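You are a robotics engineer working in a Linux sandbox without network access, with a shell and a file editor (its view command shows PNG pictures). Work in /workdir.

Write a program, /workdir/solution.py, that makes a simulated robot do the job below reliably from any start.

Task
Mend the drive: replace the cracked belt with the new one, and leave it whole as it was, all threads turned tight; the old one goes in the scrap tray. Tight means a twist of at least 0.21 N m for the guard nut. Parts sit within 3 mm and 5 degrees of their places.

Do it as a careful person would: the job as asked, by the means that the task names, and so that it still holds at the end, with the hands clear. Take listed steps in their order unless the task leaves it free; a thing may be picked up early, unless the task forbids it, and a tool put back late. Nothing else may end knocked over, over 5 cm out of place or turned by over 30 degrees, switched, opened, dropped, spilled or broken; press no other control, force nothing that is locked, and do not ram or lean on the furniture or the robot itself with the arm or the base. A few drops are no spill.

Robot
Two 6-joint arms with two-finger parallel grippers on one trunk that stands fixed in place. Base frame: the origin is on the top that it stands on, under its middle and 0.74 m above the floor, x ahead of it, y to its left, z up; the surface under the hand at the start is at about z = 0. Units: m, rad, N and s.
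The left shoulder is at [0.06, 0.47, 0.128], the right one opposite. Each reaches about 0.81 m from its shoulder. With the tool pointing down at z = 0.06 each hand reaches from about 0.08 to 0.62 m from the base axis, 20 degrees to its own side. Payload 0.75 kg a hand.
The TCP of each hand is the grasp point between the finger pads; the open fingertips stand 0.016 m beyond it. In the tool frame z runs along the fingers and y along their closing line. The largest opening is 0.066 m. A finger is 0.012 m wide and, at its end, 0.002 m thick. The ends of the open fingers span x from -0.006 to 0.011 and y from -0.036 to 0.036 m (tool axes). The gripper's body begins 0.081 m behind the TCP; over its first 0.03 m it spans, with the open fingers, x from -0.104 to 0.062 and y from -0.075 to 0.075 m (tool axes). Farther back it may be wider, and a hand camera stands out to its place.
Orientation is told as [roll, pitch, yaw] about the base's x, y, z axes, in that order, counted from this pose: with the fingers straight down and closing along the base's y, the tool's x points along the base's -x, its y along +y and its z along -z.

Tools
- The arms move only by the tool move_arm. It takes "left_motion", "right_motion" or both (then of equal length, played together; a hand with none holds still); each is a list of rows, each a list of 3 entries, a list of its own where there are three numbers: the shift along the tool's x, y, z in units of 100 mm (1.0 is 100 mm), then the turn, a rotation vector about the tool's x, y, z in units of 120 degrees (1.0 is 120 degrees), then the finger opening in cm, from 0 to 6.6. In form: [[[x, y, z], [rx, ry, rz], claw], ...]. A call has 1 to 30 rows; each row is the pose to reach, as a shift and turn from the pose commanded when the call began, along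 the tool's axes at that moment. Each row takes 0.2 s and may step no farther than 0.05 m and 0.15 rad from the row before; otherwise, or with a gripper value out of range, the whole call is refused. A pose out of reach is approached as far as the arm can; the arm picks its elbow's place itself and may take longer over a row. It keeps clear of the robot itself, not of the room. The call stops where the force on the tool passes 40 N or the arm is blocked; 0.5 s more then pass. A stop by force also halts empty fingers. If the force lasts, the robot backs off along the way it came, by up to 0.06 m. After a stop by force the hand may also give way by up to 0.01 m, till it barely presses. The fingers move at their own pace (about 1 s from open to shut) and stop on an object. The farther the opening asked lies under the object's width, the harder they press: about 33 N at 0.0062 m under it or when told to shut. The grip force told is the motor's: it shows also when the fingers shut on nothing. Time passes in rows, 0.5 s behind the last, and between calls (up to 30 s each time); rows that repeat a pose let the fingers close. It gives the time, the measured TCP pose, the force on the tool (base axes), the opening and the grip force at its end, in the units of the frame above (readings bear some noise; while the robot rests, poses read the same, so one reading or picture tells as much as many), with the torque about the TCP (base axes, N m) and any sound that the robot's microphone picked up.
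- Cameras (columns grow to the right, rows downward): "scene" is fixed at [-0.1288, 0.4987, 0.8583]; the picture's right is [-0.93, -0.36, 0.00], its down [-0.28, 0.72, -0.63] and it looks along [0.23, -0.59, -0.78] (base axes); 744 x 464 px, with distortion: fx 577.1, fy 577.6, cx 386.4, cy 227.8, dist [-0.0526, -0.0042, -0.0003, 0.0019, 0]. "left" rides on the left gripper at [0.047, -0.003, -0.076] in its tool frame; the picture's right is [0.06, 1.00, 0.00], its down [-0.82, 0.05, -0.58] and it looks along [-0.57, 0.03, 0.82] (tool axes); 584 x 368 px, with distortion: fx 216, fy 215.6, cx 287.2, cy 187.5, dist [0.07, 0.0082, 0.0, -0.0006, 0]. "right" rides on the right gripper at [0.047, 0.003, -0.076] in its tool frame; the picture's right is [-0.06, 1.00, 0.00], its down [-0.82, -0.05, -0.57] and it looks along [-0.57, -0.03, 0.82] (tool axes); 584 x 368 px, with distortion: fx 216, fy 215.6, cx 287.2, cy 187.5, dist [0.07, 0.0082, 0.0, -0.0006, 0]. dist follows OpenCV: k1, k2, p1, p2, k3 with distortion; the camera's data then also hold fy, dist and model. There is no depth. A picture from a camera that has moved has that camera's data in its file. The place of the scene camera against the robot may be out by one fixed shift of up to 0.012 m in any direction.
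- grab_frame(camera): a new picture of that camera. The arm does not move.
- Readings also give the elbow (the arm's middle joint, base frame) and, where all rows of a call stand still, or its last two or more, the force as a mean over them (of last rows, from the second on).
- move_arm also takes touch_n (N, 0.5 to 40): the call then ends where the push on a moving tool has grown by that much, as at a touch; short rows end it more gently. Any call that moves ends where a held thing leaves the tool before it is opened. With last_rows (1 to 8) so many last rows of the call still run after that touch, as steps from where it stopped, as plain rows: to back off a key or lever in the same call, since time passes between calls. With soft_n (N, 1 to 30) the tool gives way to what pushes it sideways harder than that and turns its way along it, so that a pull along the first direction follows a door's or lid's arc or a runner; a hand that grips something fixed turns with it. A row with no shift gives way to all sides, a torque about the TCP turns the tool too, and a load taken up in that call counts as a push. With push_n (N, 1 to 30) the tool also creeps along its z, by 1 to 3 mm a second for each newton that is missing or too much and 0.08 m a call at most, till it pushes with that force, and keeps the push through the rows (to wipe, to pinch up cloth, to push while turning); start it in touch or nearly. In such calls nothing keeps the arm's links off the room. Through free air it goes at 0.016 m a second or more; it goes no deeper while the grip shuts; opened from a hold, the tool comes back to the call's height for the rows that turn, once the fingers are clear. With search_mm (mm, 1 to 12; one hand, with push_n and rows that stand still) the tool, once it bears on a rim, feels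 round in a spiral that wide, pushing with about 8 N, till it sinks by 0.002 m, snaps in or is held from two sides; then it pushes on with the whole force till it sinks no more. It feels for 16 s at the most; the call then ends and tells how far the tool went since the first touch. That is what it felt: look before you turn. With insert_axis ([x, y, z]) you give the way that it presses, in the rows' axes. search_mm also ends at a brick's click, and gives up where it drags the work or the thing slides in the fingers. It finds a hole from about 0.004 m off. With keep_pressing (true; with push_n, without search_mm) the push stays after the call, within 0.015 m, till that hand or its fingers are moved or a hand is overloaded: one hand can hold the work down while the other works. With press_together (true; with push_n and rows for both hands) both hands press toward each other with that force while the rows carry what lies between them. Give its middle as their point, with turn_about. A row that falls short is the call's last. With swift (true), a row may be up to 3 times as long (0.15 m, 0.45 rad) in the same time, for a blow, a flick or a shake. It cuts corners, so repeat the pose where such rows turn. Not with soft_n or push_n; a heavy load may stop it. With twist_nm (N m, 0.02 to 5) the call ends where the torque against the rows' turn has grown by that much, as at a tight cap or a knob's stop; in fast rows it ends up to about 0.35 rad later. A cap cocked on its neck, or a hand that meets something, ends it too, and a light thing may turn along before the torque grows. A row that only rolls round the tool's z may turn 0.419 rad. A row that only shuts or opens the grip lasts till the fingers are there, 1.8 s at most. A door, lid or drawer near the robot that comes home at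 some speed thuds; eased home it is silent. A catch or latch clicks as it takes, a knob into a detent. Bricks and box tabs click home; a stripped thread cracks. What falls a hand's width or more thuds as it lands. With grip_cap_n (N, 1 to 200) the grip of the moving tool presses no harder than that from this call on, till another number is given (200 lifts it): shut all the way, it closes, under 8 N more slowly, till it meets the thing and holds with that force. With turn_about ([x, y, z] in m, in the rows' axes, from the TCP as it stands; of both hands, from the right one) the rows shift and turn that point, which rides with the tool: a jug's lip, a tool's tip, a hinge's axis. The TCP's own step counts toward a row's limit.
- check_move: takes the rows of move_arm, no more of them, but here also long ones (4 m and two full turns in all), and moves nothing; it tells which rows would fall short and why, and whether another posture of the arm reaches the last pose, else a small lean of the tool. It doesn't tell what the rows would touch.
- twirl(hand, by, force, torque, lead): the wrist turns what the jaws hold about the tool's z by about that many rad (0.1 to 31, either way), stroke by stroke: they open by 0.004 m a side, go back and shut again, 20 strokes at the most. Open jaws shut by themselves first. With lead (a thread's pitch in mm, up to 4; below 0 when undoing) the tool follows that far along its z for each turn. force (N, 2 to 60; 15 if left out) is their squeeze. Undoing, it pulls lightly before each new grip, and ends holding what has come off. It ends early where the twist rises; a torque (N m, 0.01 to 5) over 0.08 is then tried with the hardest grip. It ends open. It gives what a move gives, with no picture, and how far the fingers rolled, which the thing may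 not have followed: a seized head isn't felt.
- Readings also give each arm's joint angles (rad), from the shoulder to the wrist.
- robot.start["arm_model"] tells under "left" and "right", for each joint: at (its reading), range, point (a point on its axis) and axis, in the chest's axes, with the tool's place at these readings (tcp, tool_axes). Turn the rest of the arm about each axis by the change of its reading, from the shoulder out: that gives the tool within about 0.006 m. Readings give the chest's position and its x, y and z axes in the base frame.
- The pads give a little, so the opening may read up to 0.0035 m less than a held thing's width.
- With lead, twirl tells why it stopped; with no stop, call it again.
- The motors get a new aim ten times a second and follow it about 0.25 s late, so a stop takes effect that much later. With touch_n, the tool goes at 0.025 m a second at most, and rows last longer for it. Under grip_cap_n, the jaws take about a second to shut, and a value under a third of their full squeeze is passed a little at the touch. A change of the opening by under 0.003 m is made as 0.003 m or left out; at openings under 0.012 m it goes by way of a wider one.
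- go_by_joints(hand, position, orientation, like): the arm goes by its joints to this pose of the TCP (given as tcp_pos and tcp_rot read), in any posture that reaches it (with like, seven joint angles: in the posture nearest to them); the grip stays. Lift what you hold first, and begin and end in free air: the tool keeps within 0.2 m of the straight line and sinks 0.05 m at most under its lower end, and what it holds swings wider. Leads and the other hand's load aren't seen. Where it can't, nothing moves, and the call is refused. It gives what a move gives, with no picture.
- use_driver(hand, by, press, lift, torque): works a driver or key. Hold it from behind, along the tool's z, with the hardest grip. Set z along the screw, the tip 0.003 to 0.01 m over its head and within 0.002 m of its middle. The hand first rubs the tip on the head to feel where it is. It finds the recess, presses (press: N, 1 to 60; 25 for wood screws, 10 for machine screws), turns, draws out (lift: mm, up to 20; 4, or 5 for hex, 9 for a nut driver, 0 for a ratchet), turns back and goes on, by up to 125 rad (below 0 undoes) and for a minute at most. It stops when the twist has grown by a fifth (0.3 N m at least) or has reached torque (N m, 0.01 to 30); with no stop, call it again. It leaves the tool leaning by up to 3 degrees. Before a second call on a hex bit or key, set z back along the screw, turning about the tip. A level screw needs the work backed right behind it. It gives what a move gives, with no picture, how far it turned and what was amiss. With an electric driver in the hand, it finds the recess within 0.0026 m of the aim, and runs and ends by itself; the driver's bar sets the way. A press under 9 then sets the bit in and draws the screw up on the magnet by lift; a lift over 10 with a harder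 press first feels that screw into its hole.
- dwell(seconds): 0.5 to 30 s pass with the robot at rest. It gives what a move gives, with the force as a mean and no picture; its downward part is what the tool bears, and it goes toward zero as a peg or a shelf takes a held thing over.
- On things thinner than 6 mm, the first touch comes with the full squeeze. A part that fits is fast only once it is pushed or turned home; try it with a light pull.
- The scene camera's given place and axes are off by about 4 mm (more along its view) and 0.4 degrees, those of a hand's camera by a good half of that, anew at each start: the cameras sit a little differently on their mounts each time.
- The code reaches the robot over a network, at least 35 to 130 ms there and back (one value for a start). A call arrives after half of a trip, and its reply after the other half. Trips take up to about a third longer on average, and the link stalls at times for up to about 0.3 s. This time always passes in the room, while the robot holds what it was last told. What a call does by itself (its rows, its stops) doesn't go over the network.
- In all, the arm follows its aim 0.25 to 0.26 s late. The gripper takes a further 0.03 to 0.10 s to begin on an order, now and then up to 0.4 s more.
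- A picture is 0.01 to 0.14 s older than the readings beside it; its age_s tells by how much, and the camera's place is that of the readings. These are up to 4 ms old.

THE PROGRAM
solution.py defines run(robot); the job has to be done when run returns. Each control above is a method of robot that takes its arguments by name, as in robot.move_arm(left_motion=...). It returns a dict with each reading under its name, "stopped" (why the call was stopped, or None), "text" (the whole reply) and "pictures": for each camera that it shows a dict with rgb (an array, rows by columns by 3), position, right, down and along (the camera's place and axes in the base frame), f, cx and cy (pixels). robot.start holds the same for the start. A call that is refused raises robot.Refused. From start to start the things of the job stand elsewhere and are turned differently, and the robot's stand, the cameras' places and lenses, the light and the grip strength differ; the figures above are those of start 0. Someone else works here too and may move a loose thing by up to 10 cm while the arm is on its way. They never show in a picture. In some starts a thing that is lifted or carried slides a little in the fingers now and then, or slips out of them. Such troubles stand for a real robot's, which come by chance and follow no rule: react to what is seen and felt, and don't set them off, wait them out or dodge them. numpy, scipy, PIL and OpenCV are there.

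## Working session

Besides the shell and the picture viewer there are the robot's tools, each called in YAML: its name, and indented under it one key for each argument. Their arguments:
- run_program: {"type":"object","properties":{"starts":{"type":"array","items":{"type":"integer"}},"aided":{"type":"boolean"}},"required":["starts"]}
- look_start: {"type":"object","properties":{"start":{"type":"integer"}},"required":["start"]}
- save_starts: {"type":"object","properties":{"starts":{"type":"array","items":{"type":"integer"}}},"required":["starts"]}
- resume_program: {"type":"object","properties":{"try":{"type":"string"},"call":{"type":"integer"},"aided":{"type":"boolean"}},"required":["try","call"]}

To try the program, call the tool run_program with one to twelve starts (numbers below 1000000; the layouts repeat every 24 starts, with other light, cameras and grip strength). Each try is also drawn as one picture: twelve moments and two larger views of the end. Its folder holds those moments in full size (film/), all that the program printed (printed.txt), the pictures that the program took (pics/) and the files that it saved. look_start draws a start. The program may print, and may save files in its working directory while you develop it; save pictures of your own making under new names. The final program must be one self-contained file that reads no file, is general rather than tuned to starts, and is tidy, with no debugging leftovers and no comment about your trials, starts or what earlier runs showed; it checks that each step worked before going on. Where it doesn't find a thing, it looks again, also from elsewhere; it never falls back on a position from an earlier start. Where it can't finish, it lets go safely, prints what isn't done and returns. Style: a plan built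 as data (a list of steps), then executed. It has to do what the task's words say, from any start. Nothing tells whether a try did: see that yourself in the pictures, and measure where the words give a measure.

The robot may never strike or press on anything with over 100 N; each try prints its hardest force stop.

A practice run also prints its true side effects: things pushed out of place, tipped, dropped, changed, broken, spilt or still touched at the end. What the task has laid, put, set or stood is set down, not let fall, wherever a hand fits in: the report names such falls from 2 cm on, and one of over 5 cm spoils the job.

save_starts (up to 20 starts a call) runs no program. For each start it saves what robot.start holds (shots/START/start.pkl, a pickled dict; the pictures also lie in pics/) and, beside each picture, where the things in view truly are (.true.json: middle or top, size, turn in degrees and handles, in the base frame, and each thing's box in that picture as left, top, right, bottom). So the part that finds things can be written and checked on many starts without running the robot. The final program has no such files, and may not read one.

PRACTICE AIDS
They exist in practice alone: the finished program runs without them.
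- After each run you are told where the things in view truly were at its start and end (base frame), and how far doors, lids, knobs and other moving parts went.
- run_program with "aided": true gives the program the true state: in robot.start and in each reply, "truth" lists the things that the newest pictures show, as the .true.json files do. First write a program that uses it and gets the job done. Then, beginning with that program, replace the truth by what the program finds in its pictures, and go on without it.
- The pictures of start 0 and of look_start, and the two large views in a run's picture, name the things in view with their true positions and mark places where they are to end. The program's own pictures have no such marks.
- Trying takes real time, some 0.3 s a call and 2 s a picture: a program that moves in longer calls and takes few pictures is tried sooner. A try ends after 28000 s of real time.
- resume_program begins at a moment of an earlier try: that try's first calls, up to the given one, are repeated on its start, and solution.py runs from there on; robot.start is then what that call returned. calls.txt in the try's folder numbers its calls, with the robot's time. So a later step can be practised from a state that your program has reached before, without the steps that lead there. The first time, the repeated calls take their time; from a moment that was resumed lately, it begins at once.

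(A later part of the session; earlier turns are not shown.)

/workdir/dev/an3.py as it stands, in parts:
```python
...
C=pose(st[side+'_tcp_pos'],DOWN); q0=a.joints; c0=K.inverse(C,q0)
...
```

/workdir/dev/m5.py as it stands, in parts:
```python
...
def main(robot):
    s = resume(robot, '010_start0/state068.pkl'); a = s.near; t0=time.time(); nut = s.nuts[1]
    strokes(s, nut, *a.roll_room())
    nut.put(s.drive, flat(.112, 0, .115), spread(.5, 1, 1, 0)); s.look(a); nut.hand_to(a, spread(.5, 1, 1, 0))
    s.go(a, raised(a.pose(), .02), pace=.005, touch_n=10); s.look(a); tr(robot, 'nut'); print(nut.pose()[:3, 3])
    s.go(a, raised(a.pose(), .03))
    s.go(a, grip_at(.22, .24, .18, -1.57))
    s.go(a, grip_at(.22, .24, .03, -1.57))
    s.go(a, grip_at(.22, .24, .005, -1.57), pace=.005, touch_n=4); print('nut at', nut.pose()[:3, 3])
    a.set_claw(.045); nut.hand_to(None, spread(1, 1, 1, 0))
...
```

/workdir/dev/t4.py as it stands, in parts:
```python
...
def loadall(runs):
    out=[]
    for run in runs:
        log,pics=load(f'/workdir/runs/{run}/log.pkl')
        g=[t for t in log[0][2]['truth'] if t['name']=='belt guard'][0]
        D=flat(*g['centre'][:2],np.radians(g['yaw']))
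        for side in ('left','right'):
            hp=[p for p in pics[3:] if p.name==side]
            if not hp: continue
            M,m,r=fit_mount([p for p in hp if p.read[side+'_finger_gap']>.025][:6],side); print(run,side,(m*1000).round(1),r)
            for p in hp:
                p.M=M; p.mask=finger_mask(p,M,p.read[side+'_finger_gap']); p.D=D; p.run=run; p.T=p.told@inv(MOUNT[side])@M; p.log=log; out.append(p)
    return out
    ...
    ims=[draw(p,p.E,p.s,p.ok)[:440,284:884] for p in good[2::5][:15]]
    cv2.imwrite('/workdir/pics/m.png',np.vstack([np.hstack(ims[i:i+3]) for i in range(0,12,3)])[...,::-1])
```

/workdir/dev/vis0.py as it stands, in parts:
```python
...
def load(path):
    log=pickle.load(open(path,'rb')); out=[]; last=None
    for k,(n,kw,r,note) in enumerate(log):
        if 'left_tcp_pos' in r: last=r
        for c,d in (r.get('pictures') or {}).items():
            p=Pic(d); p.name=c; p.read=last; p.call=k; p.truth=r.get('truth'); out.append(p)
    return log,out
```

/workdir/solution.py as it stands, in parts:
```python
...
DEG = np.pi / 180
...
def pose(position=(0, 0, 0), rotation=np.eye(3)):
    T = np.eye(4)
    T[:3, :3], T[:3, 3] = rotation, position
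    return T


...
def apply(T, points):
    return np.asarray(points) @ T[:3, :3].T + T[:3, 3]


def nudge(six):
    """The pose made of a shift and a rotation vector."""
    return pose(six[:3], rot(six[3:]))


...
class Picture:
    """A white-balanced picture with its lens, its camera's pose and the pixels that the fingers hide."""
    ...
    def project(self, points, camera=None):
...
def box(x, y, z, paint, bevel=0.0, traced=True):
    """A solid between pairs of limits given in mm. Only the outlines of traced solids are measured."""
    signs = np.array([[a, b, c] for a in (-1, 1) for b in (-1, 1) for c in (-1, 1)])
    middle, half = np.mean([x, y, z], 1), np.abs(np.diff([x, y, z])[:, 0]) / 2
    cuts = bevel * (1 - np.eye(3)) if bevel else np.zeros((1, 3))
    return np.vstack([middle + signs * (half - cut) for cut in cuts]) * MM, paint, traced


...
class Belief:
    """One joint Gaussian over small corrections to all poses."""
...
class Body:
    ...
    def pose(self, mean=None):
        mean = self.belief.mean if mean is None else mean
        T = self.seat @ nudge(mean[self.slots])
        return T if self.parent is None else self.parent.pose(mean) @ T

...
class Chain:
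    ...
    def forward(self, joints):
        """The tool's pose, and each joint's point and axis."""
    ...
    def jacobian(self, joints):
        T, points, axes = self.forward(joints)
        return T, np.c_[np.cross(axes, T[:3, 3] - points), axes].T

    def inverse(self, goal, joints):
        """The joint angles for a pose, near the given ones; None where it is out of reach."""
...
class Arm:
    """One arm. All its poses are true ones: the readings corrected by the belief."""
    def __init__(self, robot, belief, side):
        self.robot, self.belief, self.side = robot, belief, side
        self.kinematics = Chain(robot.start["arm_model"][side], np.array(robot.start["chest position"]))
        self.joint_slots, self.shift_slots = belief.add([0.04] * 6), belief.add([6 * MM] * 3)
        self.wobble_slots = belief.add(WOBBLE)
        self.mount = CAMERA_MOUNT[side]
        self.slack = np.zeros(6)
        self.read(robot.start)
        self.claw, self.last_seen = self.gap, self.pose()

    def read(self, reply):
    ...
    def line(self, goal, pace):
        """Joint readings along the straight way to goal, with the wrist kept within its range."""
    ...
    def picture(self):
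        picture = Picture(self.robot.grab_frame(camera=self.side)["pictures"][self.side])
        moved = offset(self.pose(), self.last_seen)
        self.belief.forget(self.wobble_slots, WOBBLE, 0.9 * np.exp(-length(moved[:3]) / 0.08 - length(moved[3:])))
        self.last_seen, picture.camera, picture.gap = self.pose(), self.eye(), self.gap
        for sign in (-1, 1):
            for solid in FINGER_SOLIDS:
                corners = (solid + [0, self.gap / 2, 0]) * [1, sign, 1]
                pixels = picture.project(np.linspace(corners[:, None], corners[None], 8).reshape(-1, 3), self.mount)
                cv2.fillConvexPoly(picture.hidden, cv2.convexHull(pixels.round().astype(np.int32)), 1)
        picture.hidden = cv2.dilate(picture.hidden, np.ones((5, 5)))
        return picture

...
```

```bash
cd /workdir; cat > dev/pp.sh <<'E'
#!/bin/bash
sed -e 's/stops so far: [0-9]*, the hardest at [0-9]* N//' /workdir/runs/$1/printed.txt | grep -v '^ *\[[0-9]* move_arm\] *$' | cut -c1-${2:-200}
E
chmod +x dev/pp.sh; dev/pp.sh 016_start0 | tail -78;  dev/pp.sh 016_start2 | tail -72; ls -l --time-style=full-iso runs/016_start*/solution.py runs/016_start*/log.pkl
```

```text
go 6 [0.12 0.1  0.18] err [ 0.7 -1.   0.   0.3 -0.  -0. ]  F [-0.1  6.  -2.6] gap 0.0659 None
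look 7 left arm moved [-0.2  0.1  2.2 -0.2 -0.1  0.1] {'drive': (0, 0.0), 'guard': (742, 0.96), 'nut0': (0, 0.0), 'nut1': (112, 1.0)} 1.0s
go 8 [0.12 0.04 0.17] err [ 0.7  1.9 -1.8  0.1  0.  -0.2]  F [-0.8  6.6 -2.2] gap 0.0659 None
look 9 left arm moved [-0.1 -0.3  0.4 -0.1  0.1  0.1] {'drive': (0, 0.0), 'guard': (622, 0.99), 'nut0': (0, 0.0), 'nut1': (130, 1.0)} 0.3s
go 10 [0.12  0.212 0.16 ] err [-2.4 -1.5  1.2  0.1 -0.1  0.1] trim 1 [-0.1  0.3  0.2  0.1 -0.1  0.1] F [ 0.8 -4.7  1.7] gap 0.042 None
look 12 left arm moved [ 0.1  0.  -0.4  0.   0.   0. ] {'drive': (301, 1.0), 'guard': (623, 1.0), 'nut0': (172, 1.0), 'nut1': (91, 1.0)} 0.5s
go 13 [0.12  0.212 0.129] err [ 0.7  0.2  0.7 -0.4 -0.   0.1] trim 5 [-0.3  0.1 -1.2  0.2  0.2  0.1] F [-1.9  4.6 -2.7] gap 0.042 None
held j6 -14.1 torque [-0.26 -0.15  0.01] F [-1.9  4.1 -0.6] 0.0289 33.0 None
   TRUTH [('guard nut', [0.12, 0.212, 0.117], -90.0, 0), ('guard nut', [0.12, -0.012, 0.117], -90.0, 0)]
undo 3 j6 -11.7 torque [-0.2  -0.22 -0.1 ] F [-2.5  3.5 -0.5] 0.0289 32.9 None
undo 6 j6 -8.4 torque [-0.27 -0.23 -0.1 ] F [-2.1  3.4  0.1] 0.0289 32.6 None
undo 9 j6 -5.7 torque [ 0.05 -0.14 -0.09] F [-1.6  1.7  0. ] 0.0289 32.2 None
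undo 12 j6 -2.4 torque [-0.03  0.14 -0.06] F [-1.2  2.6 -0.8] 0.0289 32.9 None
undo 15 j6 0.5 torque [-0.04  0.18 -0.06] F [-1.1  3.2  0.3] 0.0289 32.5 None
undo 18 j6 3.3 torque [-0.16  0.09 -0.08] F [-2.9  4.7 -5.7] 0.0289 32.6 None
undo 21 j6 7.0 torque [-0.09  0.25 -0.02] F [0.1 3.3 0.2] 0.0289 32.2 None
undo 24 j6 9.8 torque [-0.04  0.27 -0.02] F [-0.2  2.1  0.8] 0.0289 32.6 None
undo 27 j6 12.8 torque [-0.11  0.26 -0.06] F [0.2 2.5 0.9] 0.0289 33.3 None
undo 30 j6 15.7 torque [-0.21  0.28 -0.06] F [-0.9  6.  -0.6] 0.0289 32.7 None
undo 33 j6 18.8 torque [-0.17  0.15 -0.1 ] F [-0.7  3.8 -3.5] 0.0289 32.8 None
undo 36 j6 21.7 torque [-0.27  0.14 -0.04] F [-1.5  5.  -3.7] 0.0289 32.6 None
   TRUTH [('guard nut', [0.12, 0.212, 0.117], -54.0, 0), ('guard nut', [0.12, -0.012, 0.117], -90.0, 0)]
undone j6 51.3 torque [-0.14  0.21  0.  ] F [-0.4  2.7 -3.9] 0.0289 33.1 None
   TRUTH [('guard nut', [0.12, 0.212, 0.117], -24.0, 0), ('guard nut', [0.12, -0.012, 0.117], -90.0, 0)]
back j6 32.2 torque [-0.04 -0.17  0.04] F [-2.4  4.7 -4.6] 0.0289 33.2 None
do -42 j6 28.0 torque [-0.03 -0.14  0.05] F [-2.5  5.2 -3.2] 0.0289 33.2 None
do -38 j6 24.1 torque [-0.09 -0.16  0.08] F [-2.2  1.1 -2.2] 0.0289 33.1 None
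do -34 j6 20.1 torque [-0.02 -0.26  0.07] F [-1.8  3.9 -3.5] 0.0289 33.3 None
do -30 j6 16.1 torque [-0.07 -0.27  0.04] F [-3.2  4.3 -2.9] 0.0289 33.0 None
do -26 j6 12.3 torque [ 0.01 -0.17  0.06] F [-1.5  1.  -3.1] 0.0289 33.1 None
do -22 j6 8.4 torque [-0.08 -0.11  0.08] F [-1.4  3.2 -4.2] 0.0289 32.7 None
   TRUTH [('guard nut', [0.12, 0.212, 0.117], -68.0, 0), ('guard nut', [0.12, -0.012, 0.117], -90.0, 0)]
do -18 j6 4.5 torque [-0.21 -0.14  0.  ] F [-1.8  4.8 -3.1] 0.0289 33.4 None
do -14 j6 0.6 torque [ 0.04 -0.12  0.07] F [-1.5  2.6  0.4] 0.0289 32.8 None
do -10 j6 -3.6 torque [ 0.03 -0.14  0.12] F [-1.4  1.9 -0.4] 0.0289 32.5 None
do -6 j6 -7.3 torque [-0.12 -0.22  0.14] F [-0.9  3.  -2. ] 0.0289 32.6 None
do -2 j6 -11.1 torque [-0.09 -0.26  0.09] F [-2.4  2.3 -2.2] 0.0289 32.9 None
do 2 j6 -14.9 torque [-0.06 -0.31  0.16] F [-2.2  3.2 -2.2] 0.0289 33.1 None
   TRUTH [('guard nut', [0.12, 0.212, 0.117], -91.0, 0), ('guard nut', [0.12, -0.012, 0.117], -90.0, 0)]
do 6 j6 -19.0 torque [-0.13 -0.25  0.23] F [-1.3  2.9 -2.3] 0.0289 33.2 None
do 10 j6 -22.6 torque [-0.01 -0.22  0.3 ] F [-1.7  2.2  0.7] 0.0289 33.1 None
do 14 j6 -26.3 torque [ 0.04 -0.09  0.34] F [-2.   2.4  0.7] 0.0289 33.0 None
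do 18 j6 -30.1 torque [-0.03 -0.12  0.41] F [-1.1  1.6 -1.6] 0.0289 32.4 None
do 22 j6 -34.3 torque [ 0.02 -0.09  0.29] F [-1.3  1.3  0.4] 0.0289 32.8 None
do 26 j6 -38.4 torque [-0.17 -0.15  0.35] F [-1.1  3.5 -1.5] 0.0287 33.6 None
   TRUTH [('guard nut', [0.12, 0.212, 0.117], -106.0, 0), ('guard nut', [0.12, -0.012, 0.117], -90.0, 0)]
do 30 j6 -42.3 torque [-0.01 -0.12  0.41] F [-2.2  3.9 -1.3] 0.0287 32.7 None
do 34 j6 -46.1 torque [ 0.08 -0.16  0.42] F [-3.1  3.1 -1.2] 0.0283 33.0 None
do 38 j6 -50.2 torque [-0.01 -0.2   0.37] F [-2.3  0.2 -3.5] 0.0283 33.0 None
do 42 j6 -54.5 torque [ 0.04 -0.02  0.36] F [-1.2  1.2 -0.4] 0.0287 32.8 None
do 46 j6 -58.0 torque [-0.03 -0.15  0.43] F [-2.5  1.9 -0.4] 0.0287 32.1 None
do 50 j6 -62.1 torque [ 0.03 -0.11  0.5 ] F [-0.8  0.1 -0.4] 0.0283 32.9 None
   TRUTH [('guard nut', [0.12, 0.212, 0.117], -110.0, 0), ('guard nut', [0.12, -0.012, 0.117], -90.0, 0)]
do 54 j6 -66.4 torque [ 0.04 -0.12  0.4 ] F [-3.1  2.3 -0.6] 0.0283 32.8 None
do 58 j6 -70.6 torque [-0.1  -0.13  0.43] F [-3.1  2.8  1.3] 0.0287 33.6 None
do 62 j6 -74.3 torque [ 0.   -0.04  0.49] F [-0.6  2.2  0.2] 0.0287 32.9 None
do 66 j6 -78.0 torque [0.11 0.06 0.54] F [ 1.2  3.1 -0.3] 0.0289 33.2 None
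do 70 j6 -82.4 torque [ 0.17 -0.03  0.3 ] F [ 1.8  0.9 -2.1] 0.0285 32.5 None
do 74 j6 -86.6 torque [0.28 0.07 0.4 ] F [ 3.2  0.6 -5.8] 0.0285 33.0 None
   TRUTH [('guard nut', [0.12, 0.212, 0.117], -113.0, 0), ('guard nut', [0.12, -0.012, 0.117], -90.0, 0)]
do 78 j6 -90.5 torque [0.23 0.06 0.44] F [ 3.3  1.4 -1.6] 0.0283 32.6 None
do 82 j6 -94.3 torque [0.34 0.03 0.48] F [ 3.8 -1.   0.4] 0.0281 33.0 None
do 86 j6 -98.4 torque [0.27 0.06 0.4 ] F [ 6.8 -1.  -5. ] 0.0277 32.8 None
do 90 j6 -102.1 torque [ 0.16 -0.12  0.48] F [ 6.6 -1.8 -8.8] 0.0274 32.7 None
do 94 j6 -106.2 torque [ 0.34 -0.02  0.5 ] F [ 9.5 -5.3 -5.1] 0.027 32.8 None
do 98 j6 -110.4 torque [ 0.05 -0.14  0.45] F [ 8.9 -5.4 -6. ] 0.0264 33.0 None
   TRUTH [('guard nut', [0.12, 0.212, 0.117], -115.0, 0), ('guard nut', [0.12, -0.012, 0.117], -90.0, 0)]
do 102 j6 -114.0 torque [ 0.15 -0.12  0.54] F [  9.9  -7.9 -12.5] 0.026 33.1 None
do 106 j6 -118.4 torque [ 0.01 -0.13  0.44] F [11.7 -8.  -9.7] 0.0253 32.7 None
do 110 j6 -121.7 torque [ 0.01 -0.16  0.51] F [ 11.5  -9.6 -11.2] 0.0247 32.8 None
do 114 j6 -125.9 torque [ 0.07 -0.14  0.46] F [ 15.2 -16.3 -17.4] 0.0239 33.1 None
do 118 j6 -130.2 torque [ 0.06 -0.24  0.44] F [ 12.6 -16.9 -14.3] 0.0232 33.2 None
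do 122 j6 -134.0 torque [ 0.14 -0.16  0.39] F [ 14.8 -20.8 -11.9] 0.022 33.3 None
   TRUTH [('guard nut', [0.12, 0.212, 0.117], -116.0, 0), ('guard nut', [0.12, -0.012, 0.117], -90.0, 0)]
do 126 j6 -137.7 torque [ 0.06 -0.28  0.44] F [ 14.3 -22.2  -9.7] 0.0211 33.2 None
do 130 j6 -142.2 torque [ 0.11 -0.22  0.4 ] F [ 14.  -25.5 -10.5] 0.0196 32.7 None
do 134 j6 -146.8 torque [-0.21 -0.33  0.28] F [ 14.7 -25.2 -11.4] 0.0181 32.9 None
   TRUTH [('guard nut', [0.12, 0.212, 0.117], -116.0, 0), ('guard nut', [0.12, -0.012, 0.117], -90.0, 0)]
go 22 [ 0.18  -0.212  0.129] err [ 0.2 -0.2 -0.2 -0.2 -0.1  0.3] trim 0 [ 0.2 -0.2 -0.2 -0.2 -0.1  0.3] F [-0.4  1.4  2.3] gap 0.042 None
held j6 -23.3 torque [ 0.1   0.05 -0.01] F [-1.2 -2.8  4.8] 0.0289 33.0 None
   TRUTH [('guard nut', [0.18, -0.212, 0.117], 90.0, 0), ('guard nut', [0.18, 0.012, 0.117], 90.0, 0)]
undo 3 j6 -25.4 torque [ 0.1  -0.04 -0.1 ] F [-1.8 -2.6  5. ] 0.0289 33.5 None
undo 6 j6 -28.7 torque [ 0.03 -0.01 -0.14] F [-2.4 -2.8  6.8] 0.0289 32.5 None
undo 9 j6 -31.6 torque [-0.1   0.03 -0.07] F [-0.9  0.2  9.2] 0.0289 32.9 None
undo 12 j6 -34.6 torque [ 0.05 -0.05 -0.07] F [-1.3 -0.8  5. ] 0.0289 32.8 None
undo 15 j6 -37.8 torque [ 0.   -0.02 -0.04] F [-1.  -3.7  7.2] 0.0289 32.6 None
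undo 18 j6 -40.9 torque [ 0.02 -0.03 -0.04] F [-1.6 -2.   8.1] 0.0289 33.0 None
undo 21 j6 -44.0 torque [ 0.02 -0.15 -0.02] F [-2.  -3.1  7.1] 0.0289 33.2 None
undo 24 j6 -47.0 torque [ 0.08 -0.13 -0.04] F [-2.1 -4.3  7.2] 0.0289 33.0 None
undo 27 j6 -49.8 torque [ 0.   -0.12 -0.06] F [-0.6 -0.3  8.5] 0.0289 32.7 None
undo 30 j6 -53.1 torque [-0.04 -0.02 -0.03] F [ 0.3 -0.7  9.4] 0.0289 32.7 None
undo 33 j6 -55.7 torque [-0.02 -0.03 -0.06] F [-0.1 -0.3  8.8] 0.0289 32.7 None
undo 36 j6 -58.7 torque [-0.04  0.   -0.03] F [-0.2 -0.7  7.2] 0.0289 33.0 None
   TRUTH [('guard nut', [0.18, -0.212, 0.117], 125.0, 0), ('guard nut', [0.18, 0.012, 0.117], 90.0, 0)]
undone j6 -88.8 torque [-0.27 -0.02 -0.01] F [-0.7  2.5  7.1] 0.0289 33.0 None
   TRUTH [('guard nut', [0.18, -0.212, 0.117], 155.0, 0), ('guard nut', [0.18, 0.012, 0.117], 90.0, 0)]
back j6 -70.2 torque [ 0.09 -0.14  0.06] F [-1.9 -2.1 11.2] 0.0287 33.3 None
do -42 j6 -65.6 torque [ 0.22 -0.27  0.04] F [-1.3 -1.3  6.8] 0.0287 33.3 None
do -38 j6 -61.8 torque [ 0.35 -0.23  0.06] F [-2.6 -4.2  6.3] 0.0287 33.0 None
do -34 j6 -57.3 torque [ 0.11 -0.13  0.02] F [-0.2 -0.5 11.4] 0.0287 33.4 None
do -30 j6 -53.6 torque [ 0.06 -0.15  0.09] F [-0.3 -1.6 13. ] 0.0287 32.9 None
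do -26 j6 -49.4 torque [ 0.04 -0.17  0.05] F [-1.  -1.5  9.6] 0.0287 33.1 None
do -22 j6 -45.7 torque [ 0.1  -0.21  0.07] F [-1.3 -1.   9. ] 0.0287 33.2 None
   TRUTH [('guard nut', [0.18, -0.212, 0.117], 112.0, 0), ('guard nut', [0.18, 0.012, 0.117], 90.0, 0)]
do -18 j6 -41.7 torque [ 0.1  -0.16  0.05] F [-2.4 -3.6  7. ] 0.0287 33.2 None
do -14 j6 -37.4 torque [ 0.   -0.09  0.05] F [-2.1 -2.9 11. ] 0.0287 33.0 None
do -10 j6 -33.5 torque [ 0.   -0.07  0.05] F [-1.5 -2.4 10.9] 0.0287 33.5 None
do -6 j6 -29.7 torque [-0.06 -0.02  0.12] F [-0.7 -0.3 11.5] 0.0287 33.4 None
do -2 j6 -25.6 torque [-0.08  0.    0.11] F [-0.1 -0.3 12.9] 0.0287 33.1 None
do 2 j6 -22.0 torque [-0.03  0.06  0.19] F [ 0.5 -0.4 12. ] 0.0287 33.0 None
   TRUTH [('guard nut', [0.18, -0.212, 0.117], 88.0, 0), ('guard nut', [0.18, 0.012, 0.117], 90.0, 0)]
do 6 j6 -18.4 torque [ 0.15 -0.32  0.23] F [-1.3 -4.3  6.7] 0.0287 32.8 None
do 10 j6 -14.4 torque [ 0.12 -0.37  0.29] F [-2.3 -3.9  7. ] 0.0287 33.2 None
do 14 j6 -10.7 torque [ 0.1  -0.08  0.31] F [ 0.4 -2.2  7. ] 0.0287 33.2 None
do 18 j6 -6.4 torque [0.07 0.05 0.38] F [-0.8 -0.8  7.2] 0.0289 32.6 None
do 22 j6 -2.5 torque [-0.14  0.04  0.3 ] F [ 0.5  1.7 10.5] 0.0289 32.9 None
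do 26 j6 1.2 torque [-0.11 -0.12  0.35] F [ 0.1 -0.6  4.5] 0.0287 32.4 None
   TRUTH [('guard nut', [0.18, -0.212, 0.117], 74.0, 0), ('guard nut', [0.18, 0.012, 0.117], 90.0, 0)]
do 30 j6 4.8 torque [ 0.15 -0.09  0.41] F [-2.6 -1.9  4.3] 0.0287 33.6 None
do 34 j6 9.0 torque [-0.06  0.18  0.42] F [-0.6  0.   7.8] 0.0283 32.9 None
do 38 j6 12.8 torque [ 0.13 -0.09  0.43] F [-2.  -1.2  4.4] 0.0283 33.7 None
do 42 j6 17.0 torque [ 0.05 -0.05  0.39] F [-2.2 -1.1  4.8] 0.0287 33.1 None
do 46 j6 21.0 torque [-0.03  0.07  0.42] F [-0.8 -0.6  6.9] 0.0287 33.0 None
do 50 j6 25.0 torque [-0.09  0.1   0.48] F [-0.1  0.8  6.4] 0.0283 32.8 None
   TRUTH [('guard nut', [0.18, -0.212, 0.117], 70.0, 0), ('guard nut', [0.18, 0.012, 0.117], 90.0, 0)]
do 54 j6 29.1 torque [-0.1   0.08  0.45] F [-0.5  1.8  6. ] 0.0283 32.8 None
do 58 j6 33.2 torque [0.   0.07 0.38] F [-0.8  0.5  5.6] 0.0287 32.8 None
do 62 j6 36.7 torque [ 0.2  -0.01  0.52] F [-2.6 -2.5  8.2] 0.0287 32.9 None
do 66 j6 40.6 torque [ 0.19 -0.03  0.61] F [-3.  -2.8  9.9] 0.0289 33.1 None
do 70 j6 44.5 torque [ 0.13 -0.01  0.54] F [-2.3 -1.8 11.4] 0.0287 32.5 None
do 74 j6 48.9 torque [ 0.25 -0.02  0.41] F [-4.4 -3.4  9.2] 0.0285 33.2 None
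   TRUTH [('guard nut', [0.18, -0.212, 0.117], 65.0, 0), ('guard nut', [0.18, 0.012, 0.117], 90.0, 0)]
do 78 j6 52.8 torque [ 0.12 -0.02  0.49] F [-4.2 -4.6  6.9] 0.0285 33.1 None
do 82 j6 56.9 torque [-0.27  0.1   0.33] F [-3.6 -1.3 13.3] 0.0287 32.8 None
do 86 j6 60.8 torque [-0.11  0.14  0.4 ] F [-2.6 -0.3  8.5] 0.0283 33.2 None
do 90 j6 64.9 torque [0.04 0.12 0.37] F [-3.8 -4.2  8.5] 0.0283 33.5 None
do 94 j6 68.8 torque [ 0.17 -0.04  0.46] F [-5.   0.2  4.5] 0.0283 33.0 None
do 98 j6 72.6 torque [0.12 0.05 0.48] F [-5.5  0.6 10.3] 0.0279 33.6 None
   TRUTH [('guard nut', [0.18, -0.212, 0.117], 64.0, 0), ('guard nut', [0.18, 0.012, 0.117], 90.0, 0)]
do 102 j6 76.6 torque [ 0.09 -0.03  0.45] F [-6.3  0.3  4.6] 0.0277 33.1 None
do 106 j6 80.8 torque [-0.04  0.18  0.47] F [-5.6  2.1  8.1] 0.0272 33.7 None
do 110 j6 83.6 torque [-0.23  0.1   0.76] F [-6.5  3.8  4.1] 0.0272 33.7 None
do 114 j6 89.3 torque [-0.02  0.04  0.42] F [-8.1  5.   2.7] 0.0262 33.9 None
do 118 j6 92.3 torque [ 0.1  -0.06  0.58] F [-7.9  6.8  2.6] 0.0258 33.1 None
do 122 j6 97.3 torque [-0.21  0.17  0.36] F [-7.6 10.9  0.3] 0.0251 32.5 None
   TRUTH [('guard nut', [0.18, -0.212, 0.117], 61.0, 0), ('guard nut', [0.18, 0.012, 0.117], 90.0, 0)]
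do 126 j6 101.1 torque [-0.12  0.07  0.45] F [-7.4 12.7  0.9] 0.0245 33.3 None
do 130 j6 105.1 torque [-0.02  0.08  0.38] F [-7.9 15.7  1.2] 0.0238 33.3 None
do 134 j6 109.3 torque [0.11 0.05 0.37] F [-8.9 14.9 -1. ] 0.0228 32.8 None
   TRUTH [('guard nut', [0.18, -0.212, 0.117], 61.0, 0), ('guard nut', [0.18, 0.012, 0.117], 90.0, 0)]
-rw-r--r-- 1 agent agent 12887085 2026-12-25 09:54:18.877026155 +0000 runs/016_start0/log.pkl
-rw-r--r-- 1 agent agent    38966 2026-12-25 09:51:19.226060618 +0000 runs/016_start0/solution.py
-rw-r--r-- 1 agent agent 12955374 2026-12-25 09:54:29.345026437 +0000 runs/016_start2/log.pkl
-rw-r--r-- 1 agent agent    38966 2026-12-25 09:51:19.781601039 +0000 runs/016_start2/solution.py
```

```bash
cd /workdir && cat dev/an3.py; cat > dev/an4.py <<'E'
import sys,pickle; sys.path.insert(0,'/workdir')
from solution import *
def series(run,side):
    log=pickle.load(open(f'/workdir/runs/{run}/log.pkl','rb'))
    class R: start=log[0][2]
    if 'arm_model' not in R.start: R.start={**pickle.load(open('/workdir/shots/0/start.pkl','rb')),**R.start}
    a=Arm(R,Belief(),side); C=a.kinematics.forward(a.joints)[0]; qc=a.joints; out=[]
    for n,kw,r in log[1:]:
        if n=='grab_frame': continue
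        if n!='move_arm' or r['stopped'] or 'push_n' in kw: break
        if side+'_motion' not in kw: continue
        row=kw[side+'_motion'][-1]; C=C@nudge(np.r_[np.array(row[0])/10,np.array(row[1])*120*DEG]); before=a.joints
        a.read(r); qc=a.kinematics.inverse(C,a.joints)
        if qc is None: break
        J=a.kinematics.jacobian(a.joints)[1]
        out.append(np.r_[a.joints,qc-a.joints,J.T@np.r_[a.force,a.torque],a.joints-before,len(kw[side+'_motion'])])
    return np.array(out)
import matplotlib; matplotlib.use('Agg'); import matplotlib.pyplot as plt
runs=[('008_start0','left'),('010_start0','left'),('016_start2','right'),('014_start0','right'),('015_start0','left')]
fig,ax=plt.subplots(len(runs),6,figsize=(20,14))
for i,(run,side) in enumerate(runs):
    S=series(run,side); print(run,S.shape)
    for j in range(6):
        ax[i,j].scatter(S[:,12+j],S[:,6+j]*1e3,c=S[:,1],s=14); ax[i,j].set_title(f'{run} j{j+1}')
plt.tight_layout(); plt.savefig('/workdir/pics/m.png',dpi=80)
E
python3 dev/an4.py
```

```text
import sys,pickle
exec(open('/workdir/solution.py').read())
side=sys.argv[1]; log=[]
for r in sys.argv[2:]:
    l=pickle.load(open('runs/'+r+'/log.pkl','rb')); log+=l[1:] if log else l
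st=log[0][2]
class R: start=st
a=Arm(R,Belief(),side); K=a.kinematics
C=pose(st[side+'_tcp_pos'],DOWN); q0=a.joints; c0=K.inverse(C,q0)
for i,(n,kw,r) in enumerate(log[1:],1):
    if side+'_motion' not in kw: continue
    w=kw[side+'_motion'][-1]; C=C@pose(np.array(w[0])/10,rot(np.array(w[1])*120*DEG)); a.read(r); c=K.inverse(C,a.joints)
    if 'now the measured' in r['text']: C=K.forward(a.joints)[0]; c=a.joints
    tau=K.jacobian(a.joints)[1].T@np.r_[a.force,a.torque]
    f=lambda v:' '.join('%6.0f'%(x*1000) for x in v)
    print('%3d %2d'%(i,len(kw[side+'_motion'])),'dcmd',f(c-c0),'| dq',f(a.joints-q0),'| lag',f(c-a.joints),'| tau',' '.join('%5.2f'%x for x in tau)); q0,c0=a.joints,c
print(a.joints)Traceback (most recent call last):
  File "/workdir/dev/an4.py", line 18, in <module>
    import matplotlib; matplotlib.use('Agg'); import matplotlib.pyplot as plt
    ^^^^^^^^^^^^^^^^^
ModuleNotFoundError: No module named 'matplotlib'
```

```bash
cd /workdir && cat > dev/plot.py <<'E'
import numpy as np,cv2
def scatter(x,y,c=None,title='',w=310,h=250):
    im=np.full((h,w,3),255,np.uint8)
    if len(x):
        x0,x1,y0,y1=x.min(),x.max()+1e-9,y.min(),y.max()+1e-9
        c=np.zeros(len(x)) if c is None else (c-c.min())/(np.ptp(c)+1e-9)
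        col=cv2.applyColorMap((c*255).astype(np.uint8)[:,None],cv2.COLORMAP_JET)[:,0]
        for a,b,k in zip(x,y,col): cv2.circle(im,(int(10+(a-x0)/(x1-x0)*(w-20)),int(h-10-(b-y0)/(y1-y0)*(h-40))),2,tuple(int(v) for v in k),-1)
        cv2.putText(im,'x %.2f..%.2f y %.1f..%.1f'%(x0,x1,y0,y1),(3,24),0,.4,(0,0,0))
    cv2.putText(im,title,(3,11),0,.4,(0,0,0)); cv2.rectangle(im,(0,0),(w,h),(0,0,0)); return im
def grid(rows,path='/workdir/pics/m.png'): cv2.imwrite(path,np.vstack([np.hstack(r) for r in rows]))
E
python3 - <<'E'
s=open('/workdir/dev/an4.py').read().split('import matplotlib')[0]
s+='''
sys.path.insert(0,'/workdir/dev')
from plot import *
if __name__=='__main__':
  runs=[('008_start0','left'),('010_start0','left'),('016_start2','right'),('014_start0','right'),('015_start0','left')]
  rows=[]
  for run,side in runs:
    S=series(run,side); print(run,S.shape)
    rows.append([scatter(S[:,12+j],S[:,6+j]*1e3,S[:,1],f'{run} j{j+1}') for j in range(6)])
  grid(rows)
'''
open('/workdir/dev/an4.py','w').write(s)
E
python3 dev/an4.py
```

```text
008_start0 (19, 25)
010_start0 (10, 25)
016_start2 (76, 25)
014_start0 (43, 25)
015_start0 (24, 25)
```

View /workdir/pics/m.png

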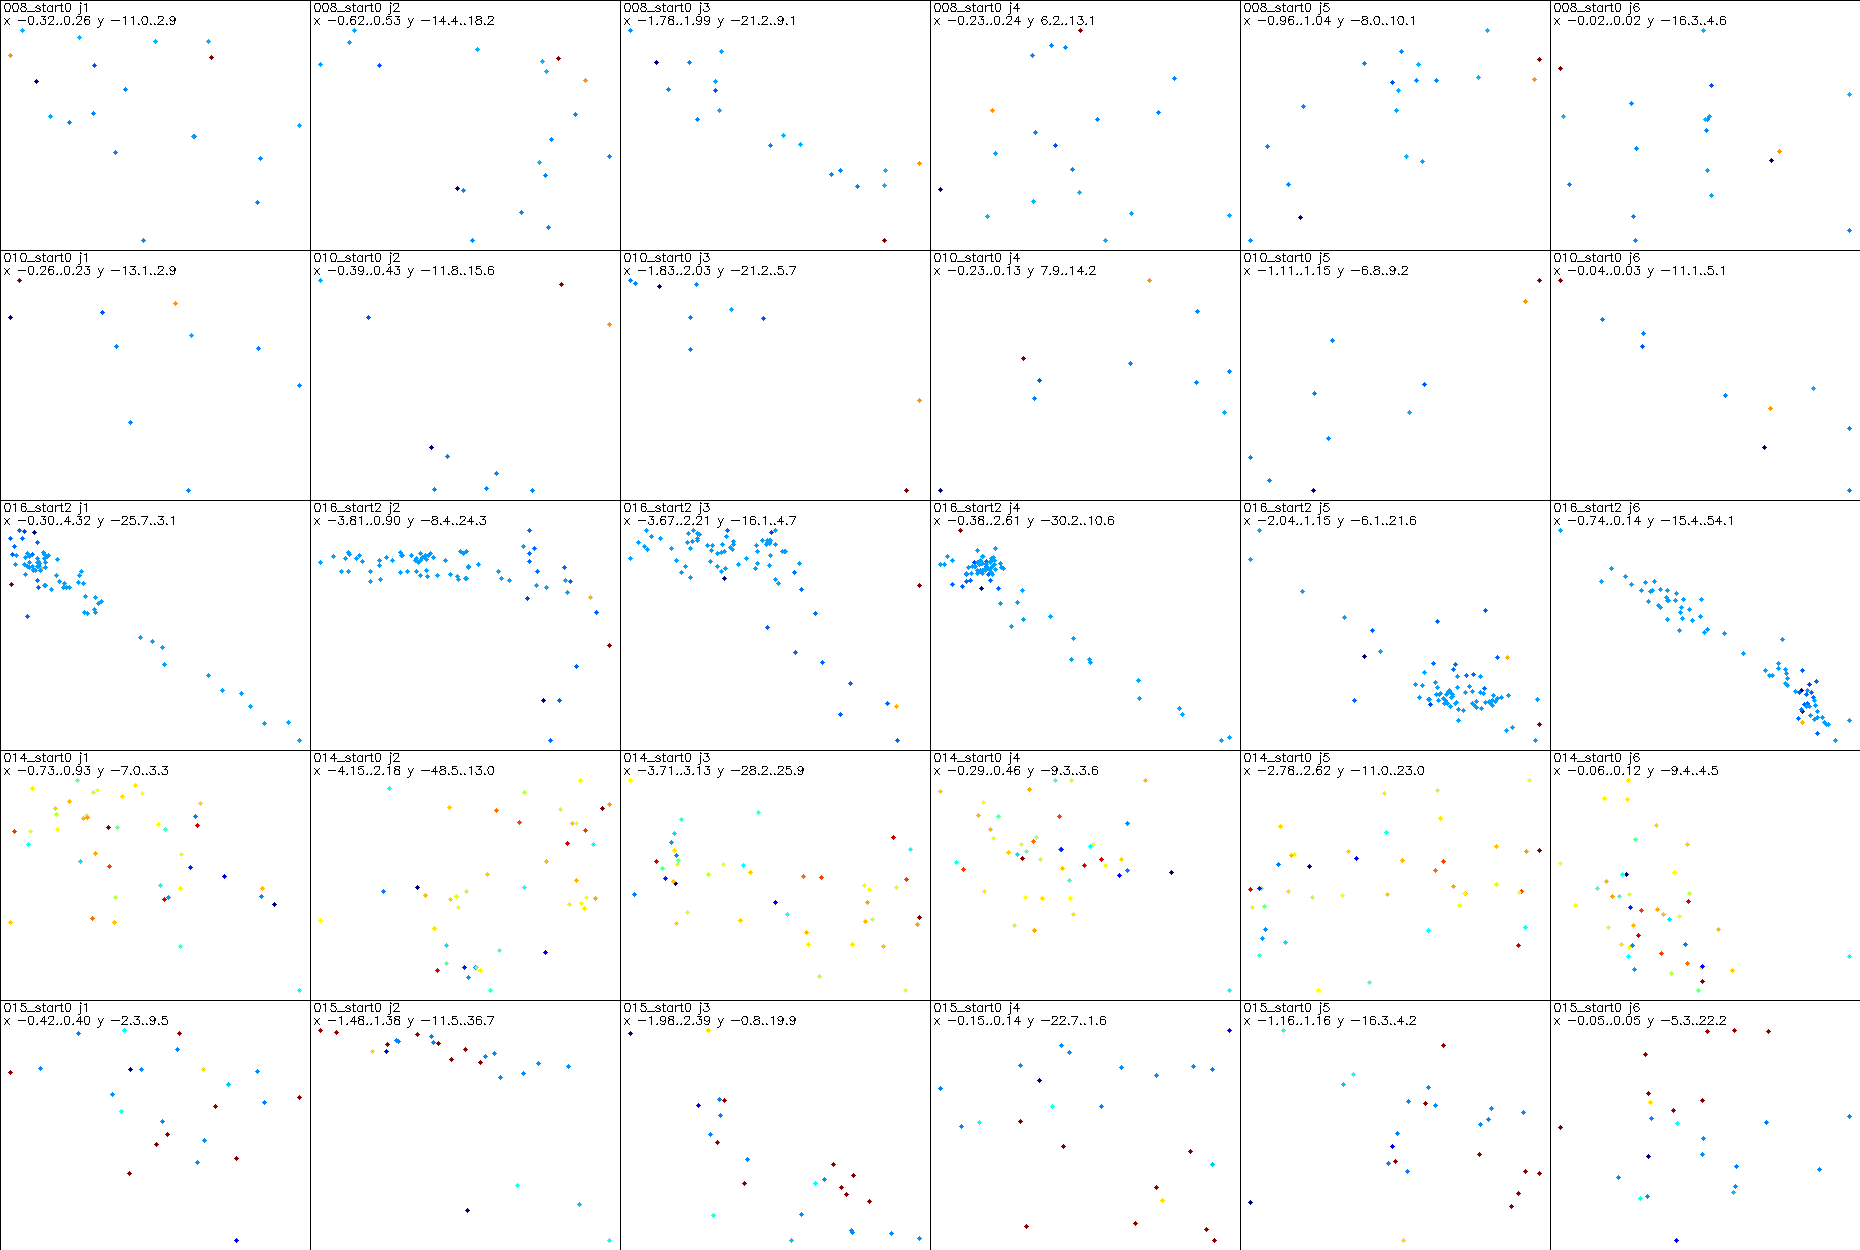

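```bash
cd /workdir && cat > dev/t8.py <<'E'
import sys,pickle; sys.path.insert(0,'/workdir')
from solution import *
ims=[]
for i,crop in ((13,(400,0,744,464)),(3,(330,0,744,464)),(21,(200,0,744,464)),(9,(150,0,600,464))):
    st=pickle.load(open(f'shots/{i}/start.pkl','rb')); p=Picture(st['pictures']['scene']); z=2
    im=cv2.resize(p.rgb,None,fx=z,fy=z,interpolation=cv2.INTER_CUBIC)
    def ring(x,y,h,r):
        a=np.linspace(0,2*np.pi,40); u=p.project(np.c_[x+r*np.cos(a),y+r*np.sin(a),a*0+h]); cv2.polylines(im,[((u+.5)*z).astype(np.int32)],True,(255,0,255),1)
    for h,r in ((0,.045),(.045,.045),(.09,.035),(.2,.02),(.3,.02),(.4,.02)): ring(0,0,h,r)
    for y in (.47,-.47):
        for h,r in ((0,.105),(.02,.105),(.08,.06),(.15,.05)): ring(.06,y,h,r)
    print(i,p.camera[:3,3].round(2))
    ims.append(im[:,:])
cv2.imwrite('pics/m.png',cv2.resize(np.vstack([np.hstack(ims[:2]),np.hstack(ims[2:])]),None,fx=.65,fy=.65,interpolation=cv2.INTER_AREA)[...,::-1])
for i in range(24):
    st=pickle.load(open(f'shots/{i}/start.pkl','rb')); print(i,st['left_tcp_pos'],st['right_tcp_pos'],st['left_tcp_rot'],st['chest position'])
E
python3 dev/t8.py
```

```text
13 [0.85 0.57 0.36]
3 [-0.46  0.65  0.37]
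21 [ 0.85 -0.59  0.42]
9 [-0.32 -0.74  0.48]
0 [0.3106, 0.1706, 0.2811] [0.2768, -0.0869, 0.2799] [0.009, 0.007, 0.0] [0.0001, 0.0, 0.128]
1 [0.2783, 0.0833, 0.28] [0.3082, -0.176, 0.3165] [0.009, 0.007, -0.002] [0.0, -0.0, 0.1279]
2 [0.3224, 0.1482, 0.2804] [0.275, -0.0911, 0.2794] [0.01, 0.007, -0.002] [-0.0001, 0.0001, 0.1279]
3 [0.2765, 0.0878, 0.2795] [0.3226, -0.1468, 0.2799] [0.012, 0.005, 0.0] [-0.0001, 0.0001, 0.128]
4 [0.2839, 0.0609, 0.2793] [0.3018, -0.1852, 0.2813] [0.011, 0.007, -0.002] [0.0002, 0.0002, 0.1281]
5 [0.3216, 0.149, 0.2808] [0.3151, -0.1624, 0.2805] [0.009, 0.007, 0.0] [-0.0001, 0.0, 0.1279]
6 [0.3307, 0.1279, 0.2799] [0.307, -0.1774, 0.2801] [0.009, 0.005, 0.0] [0.0, 0.0001, 0.1281]
7 [0.274, 0.0947, 0.28] [0.3061, -0.1781, 0.281] [0.011, 0.007, -0.002] [-0.0001, -0.0001, 0.1279]
8 [0.2616, 0.1263, 0.3031] [0.3301, -0.1294, 0.2795] [0.009, 0.004, -0.002] [-0.0001, -0.0002, 0.1279]
9 [0.2732, 0.0977, 0.2807] [0.3256, -0.1396, 0.2801] [0.009, 0.005, -0.002] [0.0, 0.0, 0.1279]
10 [0.2827, 0.0662, 0.2795] [0.2904, -0.2028, 0.2815] [0.01, 0.007, 0.0] [-0.0001, -0.0, 0.1281]
11 [0.3189, 0.1545, 0.2802] [0.328, -0.1341, 0.28] [0.011, 0.009, 0.0] [0.0001, 0.0001, 0.1279]
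12 [0.3969, 0.4696, 0.2765] [0.4047, -0.4277, 0.2819] [0.002, 0.009, 0.0] [-0.0001, -0.0001, 0.128]
13 [0.3293, 0.1324, 0.2797] [0.3117, -0.1689, 0.2806] [0.009, 0.009, 0.0] [-0.0, -0.0, 0.128]
14 [0.283, 0.0662, 0.28] [0.2895, -0.2046, 0.2813] [0.012, 0.005, -0.002] [-0.0, -0.0, 0.128]
15 [0.2772, 0.0877, 0.2796] [0.3152, -0.1624, 0.2799] [0.012, 0.005, 0.0] [-0.0, 0.0001, 0.1282]
16 [0.2783, 0.0827, 0.2796] [0.3143, -0.1644, 0.2802] [0.012, 0.007, -0.002] [0.0, 0.0001, 0.128]
17 [0.2729, 0.0992, 0.2799] [0.3239, -0.1425, 0.2801] [0.012, 0.007, 0.0] [-0.0002, 0.0001, 0.1282]
18 [0.2784, 0.083, 0.2799] [0.2834, -0.2125, 0.3299] [0.012, 0.007, 0.0] [0.0003, 0.0001, 0.128]
19 [0.2782, 0.0828, 0.2806] [0.2705, -0.1054, 0.3087] [0.01, 0.005, -0.002] [-0.0, 0.0, 0.1277]
20 [0.3283, 0.1343, 0.2805] [0.2729, -0.099, 0.28] [0.007, 0.007, -0.002] [-0.0001, -0.0002, 0.128]
21 [0.2848, 0.0576, 0.28] [0.305, -0.1808, 0.2802] [0.011, 0.005, -0.002] [-0.0001, -0.0002, 0.128]
22 [0.2787, 0.0814, 0.2797] [0.3015, -0.1861, 0.2806] [0.01, 0.007, -0.002] [0.0, -0.0001, 0.1281]
23 [0.3293, 0.1325, 0.279] [0.2804, -0.0745, 0.2794] [0.01, 0.008, 0.0] [0.0, 0.0001, 0.1281]
```

View /workdir/pics/m.png

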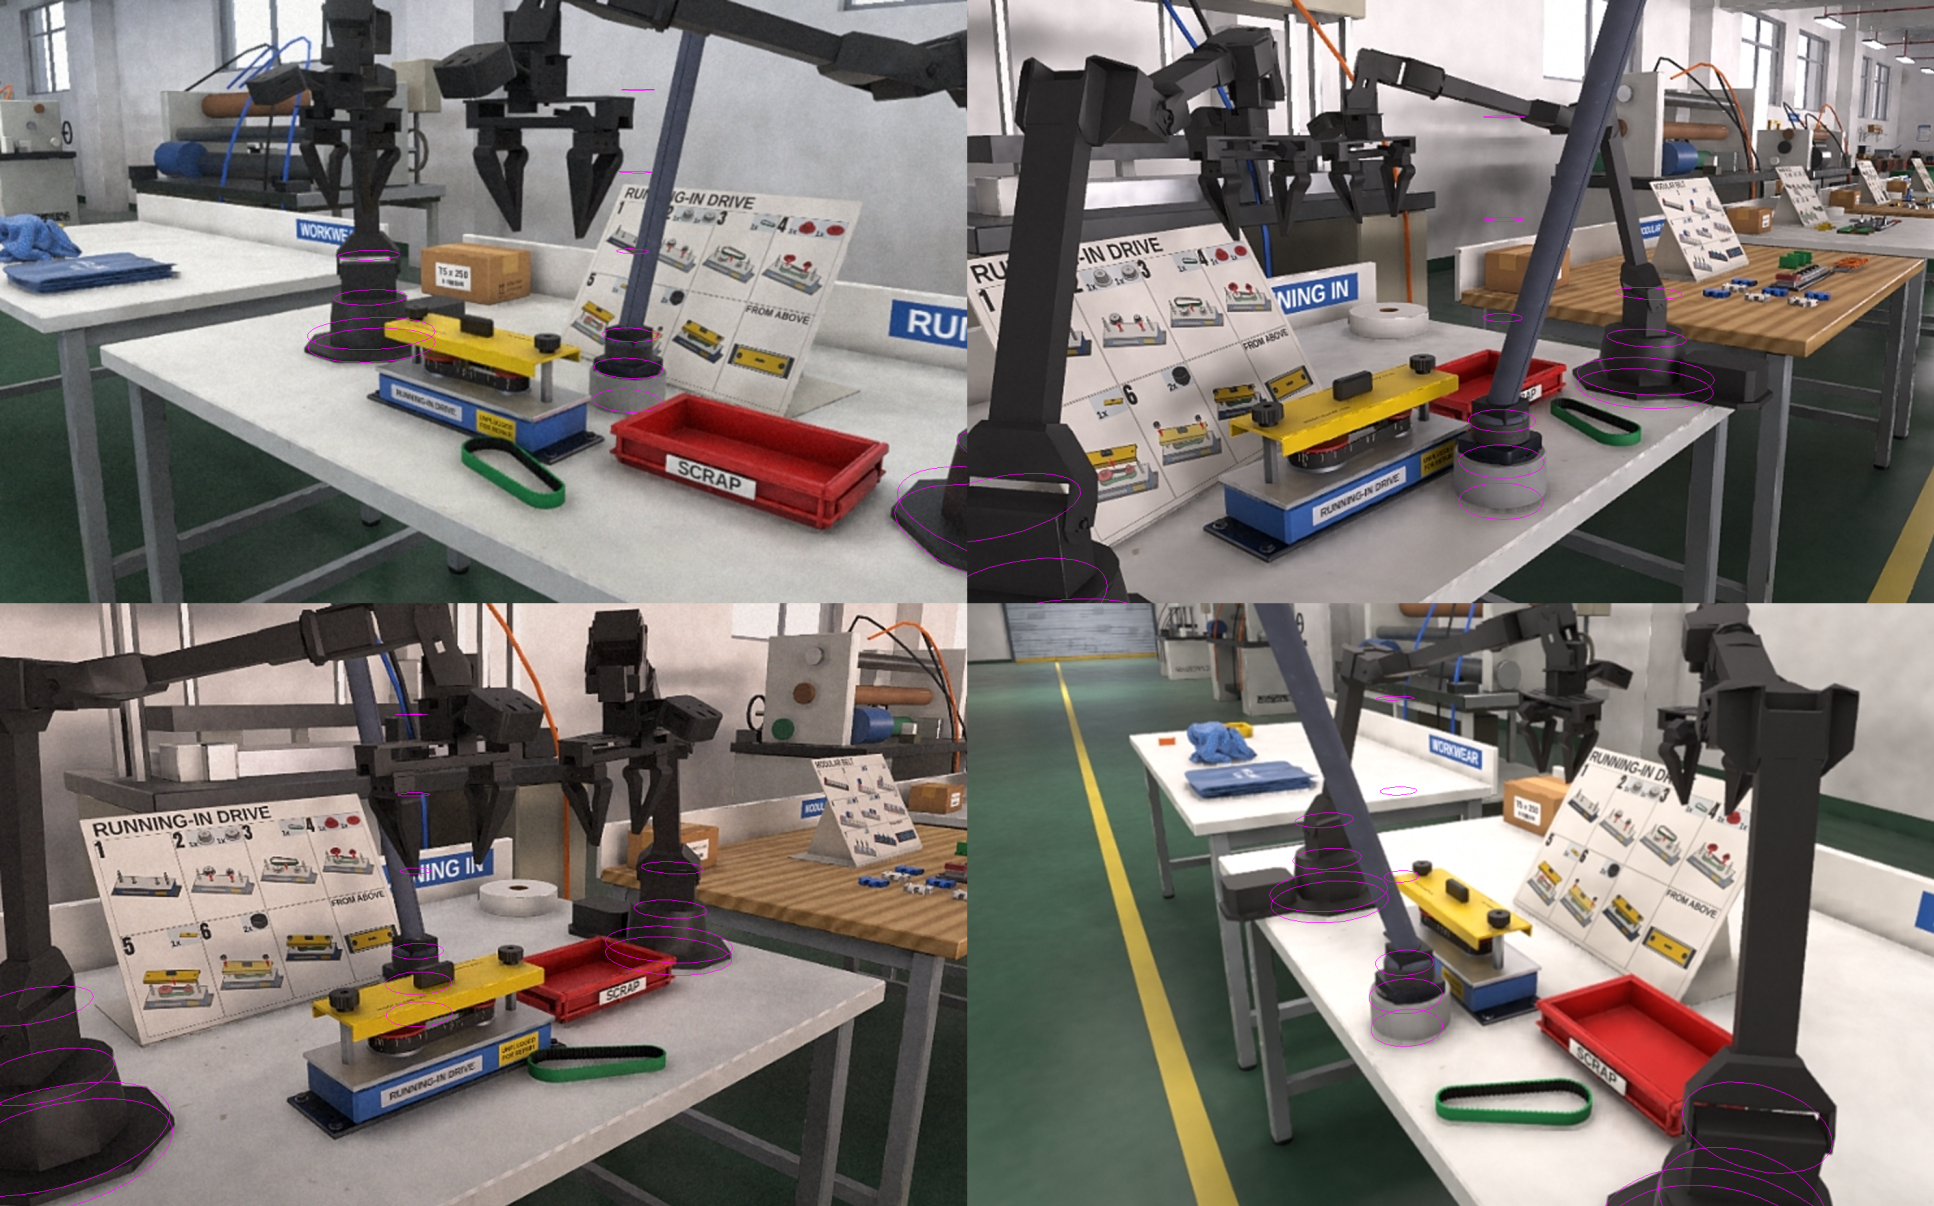

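```bash
cd /workdir && cat > dev/t8.py <<'E'
import sys,pickle; sys.path.insert(0,'/workdir')
from solution import *
ims=[]
B=[((-32,32),(-75,75),(-115,-81)),((30,62),(-16,16),(-100,-68)),((-125,-30),(-25,25),(-150,-95))]
for i,side in ((4,'left'),(4,'right'),(16,'left'),(17,'right'),(13,'left'),(21,'right'),(3,'left'),(14,'left')):
    st=pickle.load(open(f'shots/{i}/start.pkl','rb')); p=Picture(st['pictures']['scene']); z=3
    class R: start=st
    T=Arm(R,Belief(),side).pose()
    im=cv2.resize(p.rgb,None,fx=z,fy=z,interpolation=cv2.INTER_CUBIC); im=(255*(im/255.)**.6).astype(np.uint8)
    for b in B:
        c=box(*b,0)[0]; u=((p.project(apply(T,c))+.5)*z).astype(int)
        for a in range(8):
            for k in (1,2,4):
                if not a&k: cv2.line(im,tuple(u[a].tolist()),tuple(u[a|k].tolist()),(255,0,255),1)
    u=((p.project(apply(T,[[-.02,0,-.08]]))[0]+.5)*z).astype(int)
    im=np.pad(im,((300,300),(300,300),(0,0))); ims.append(im[u[1]+70:u[1]+530,u[0]+70:u[0]+530])
cv2.imwrite('pics/m.png',np.vstack([np.hstack(ims[:4]),np.hstack(ims[4:])])[...,::-1])
E
python3 dev/t8.py
```

```text
(no output)
```

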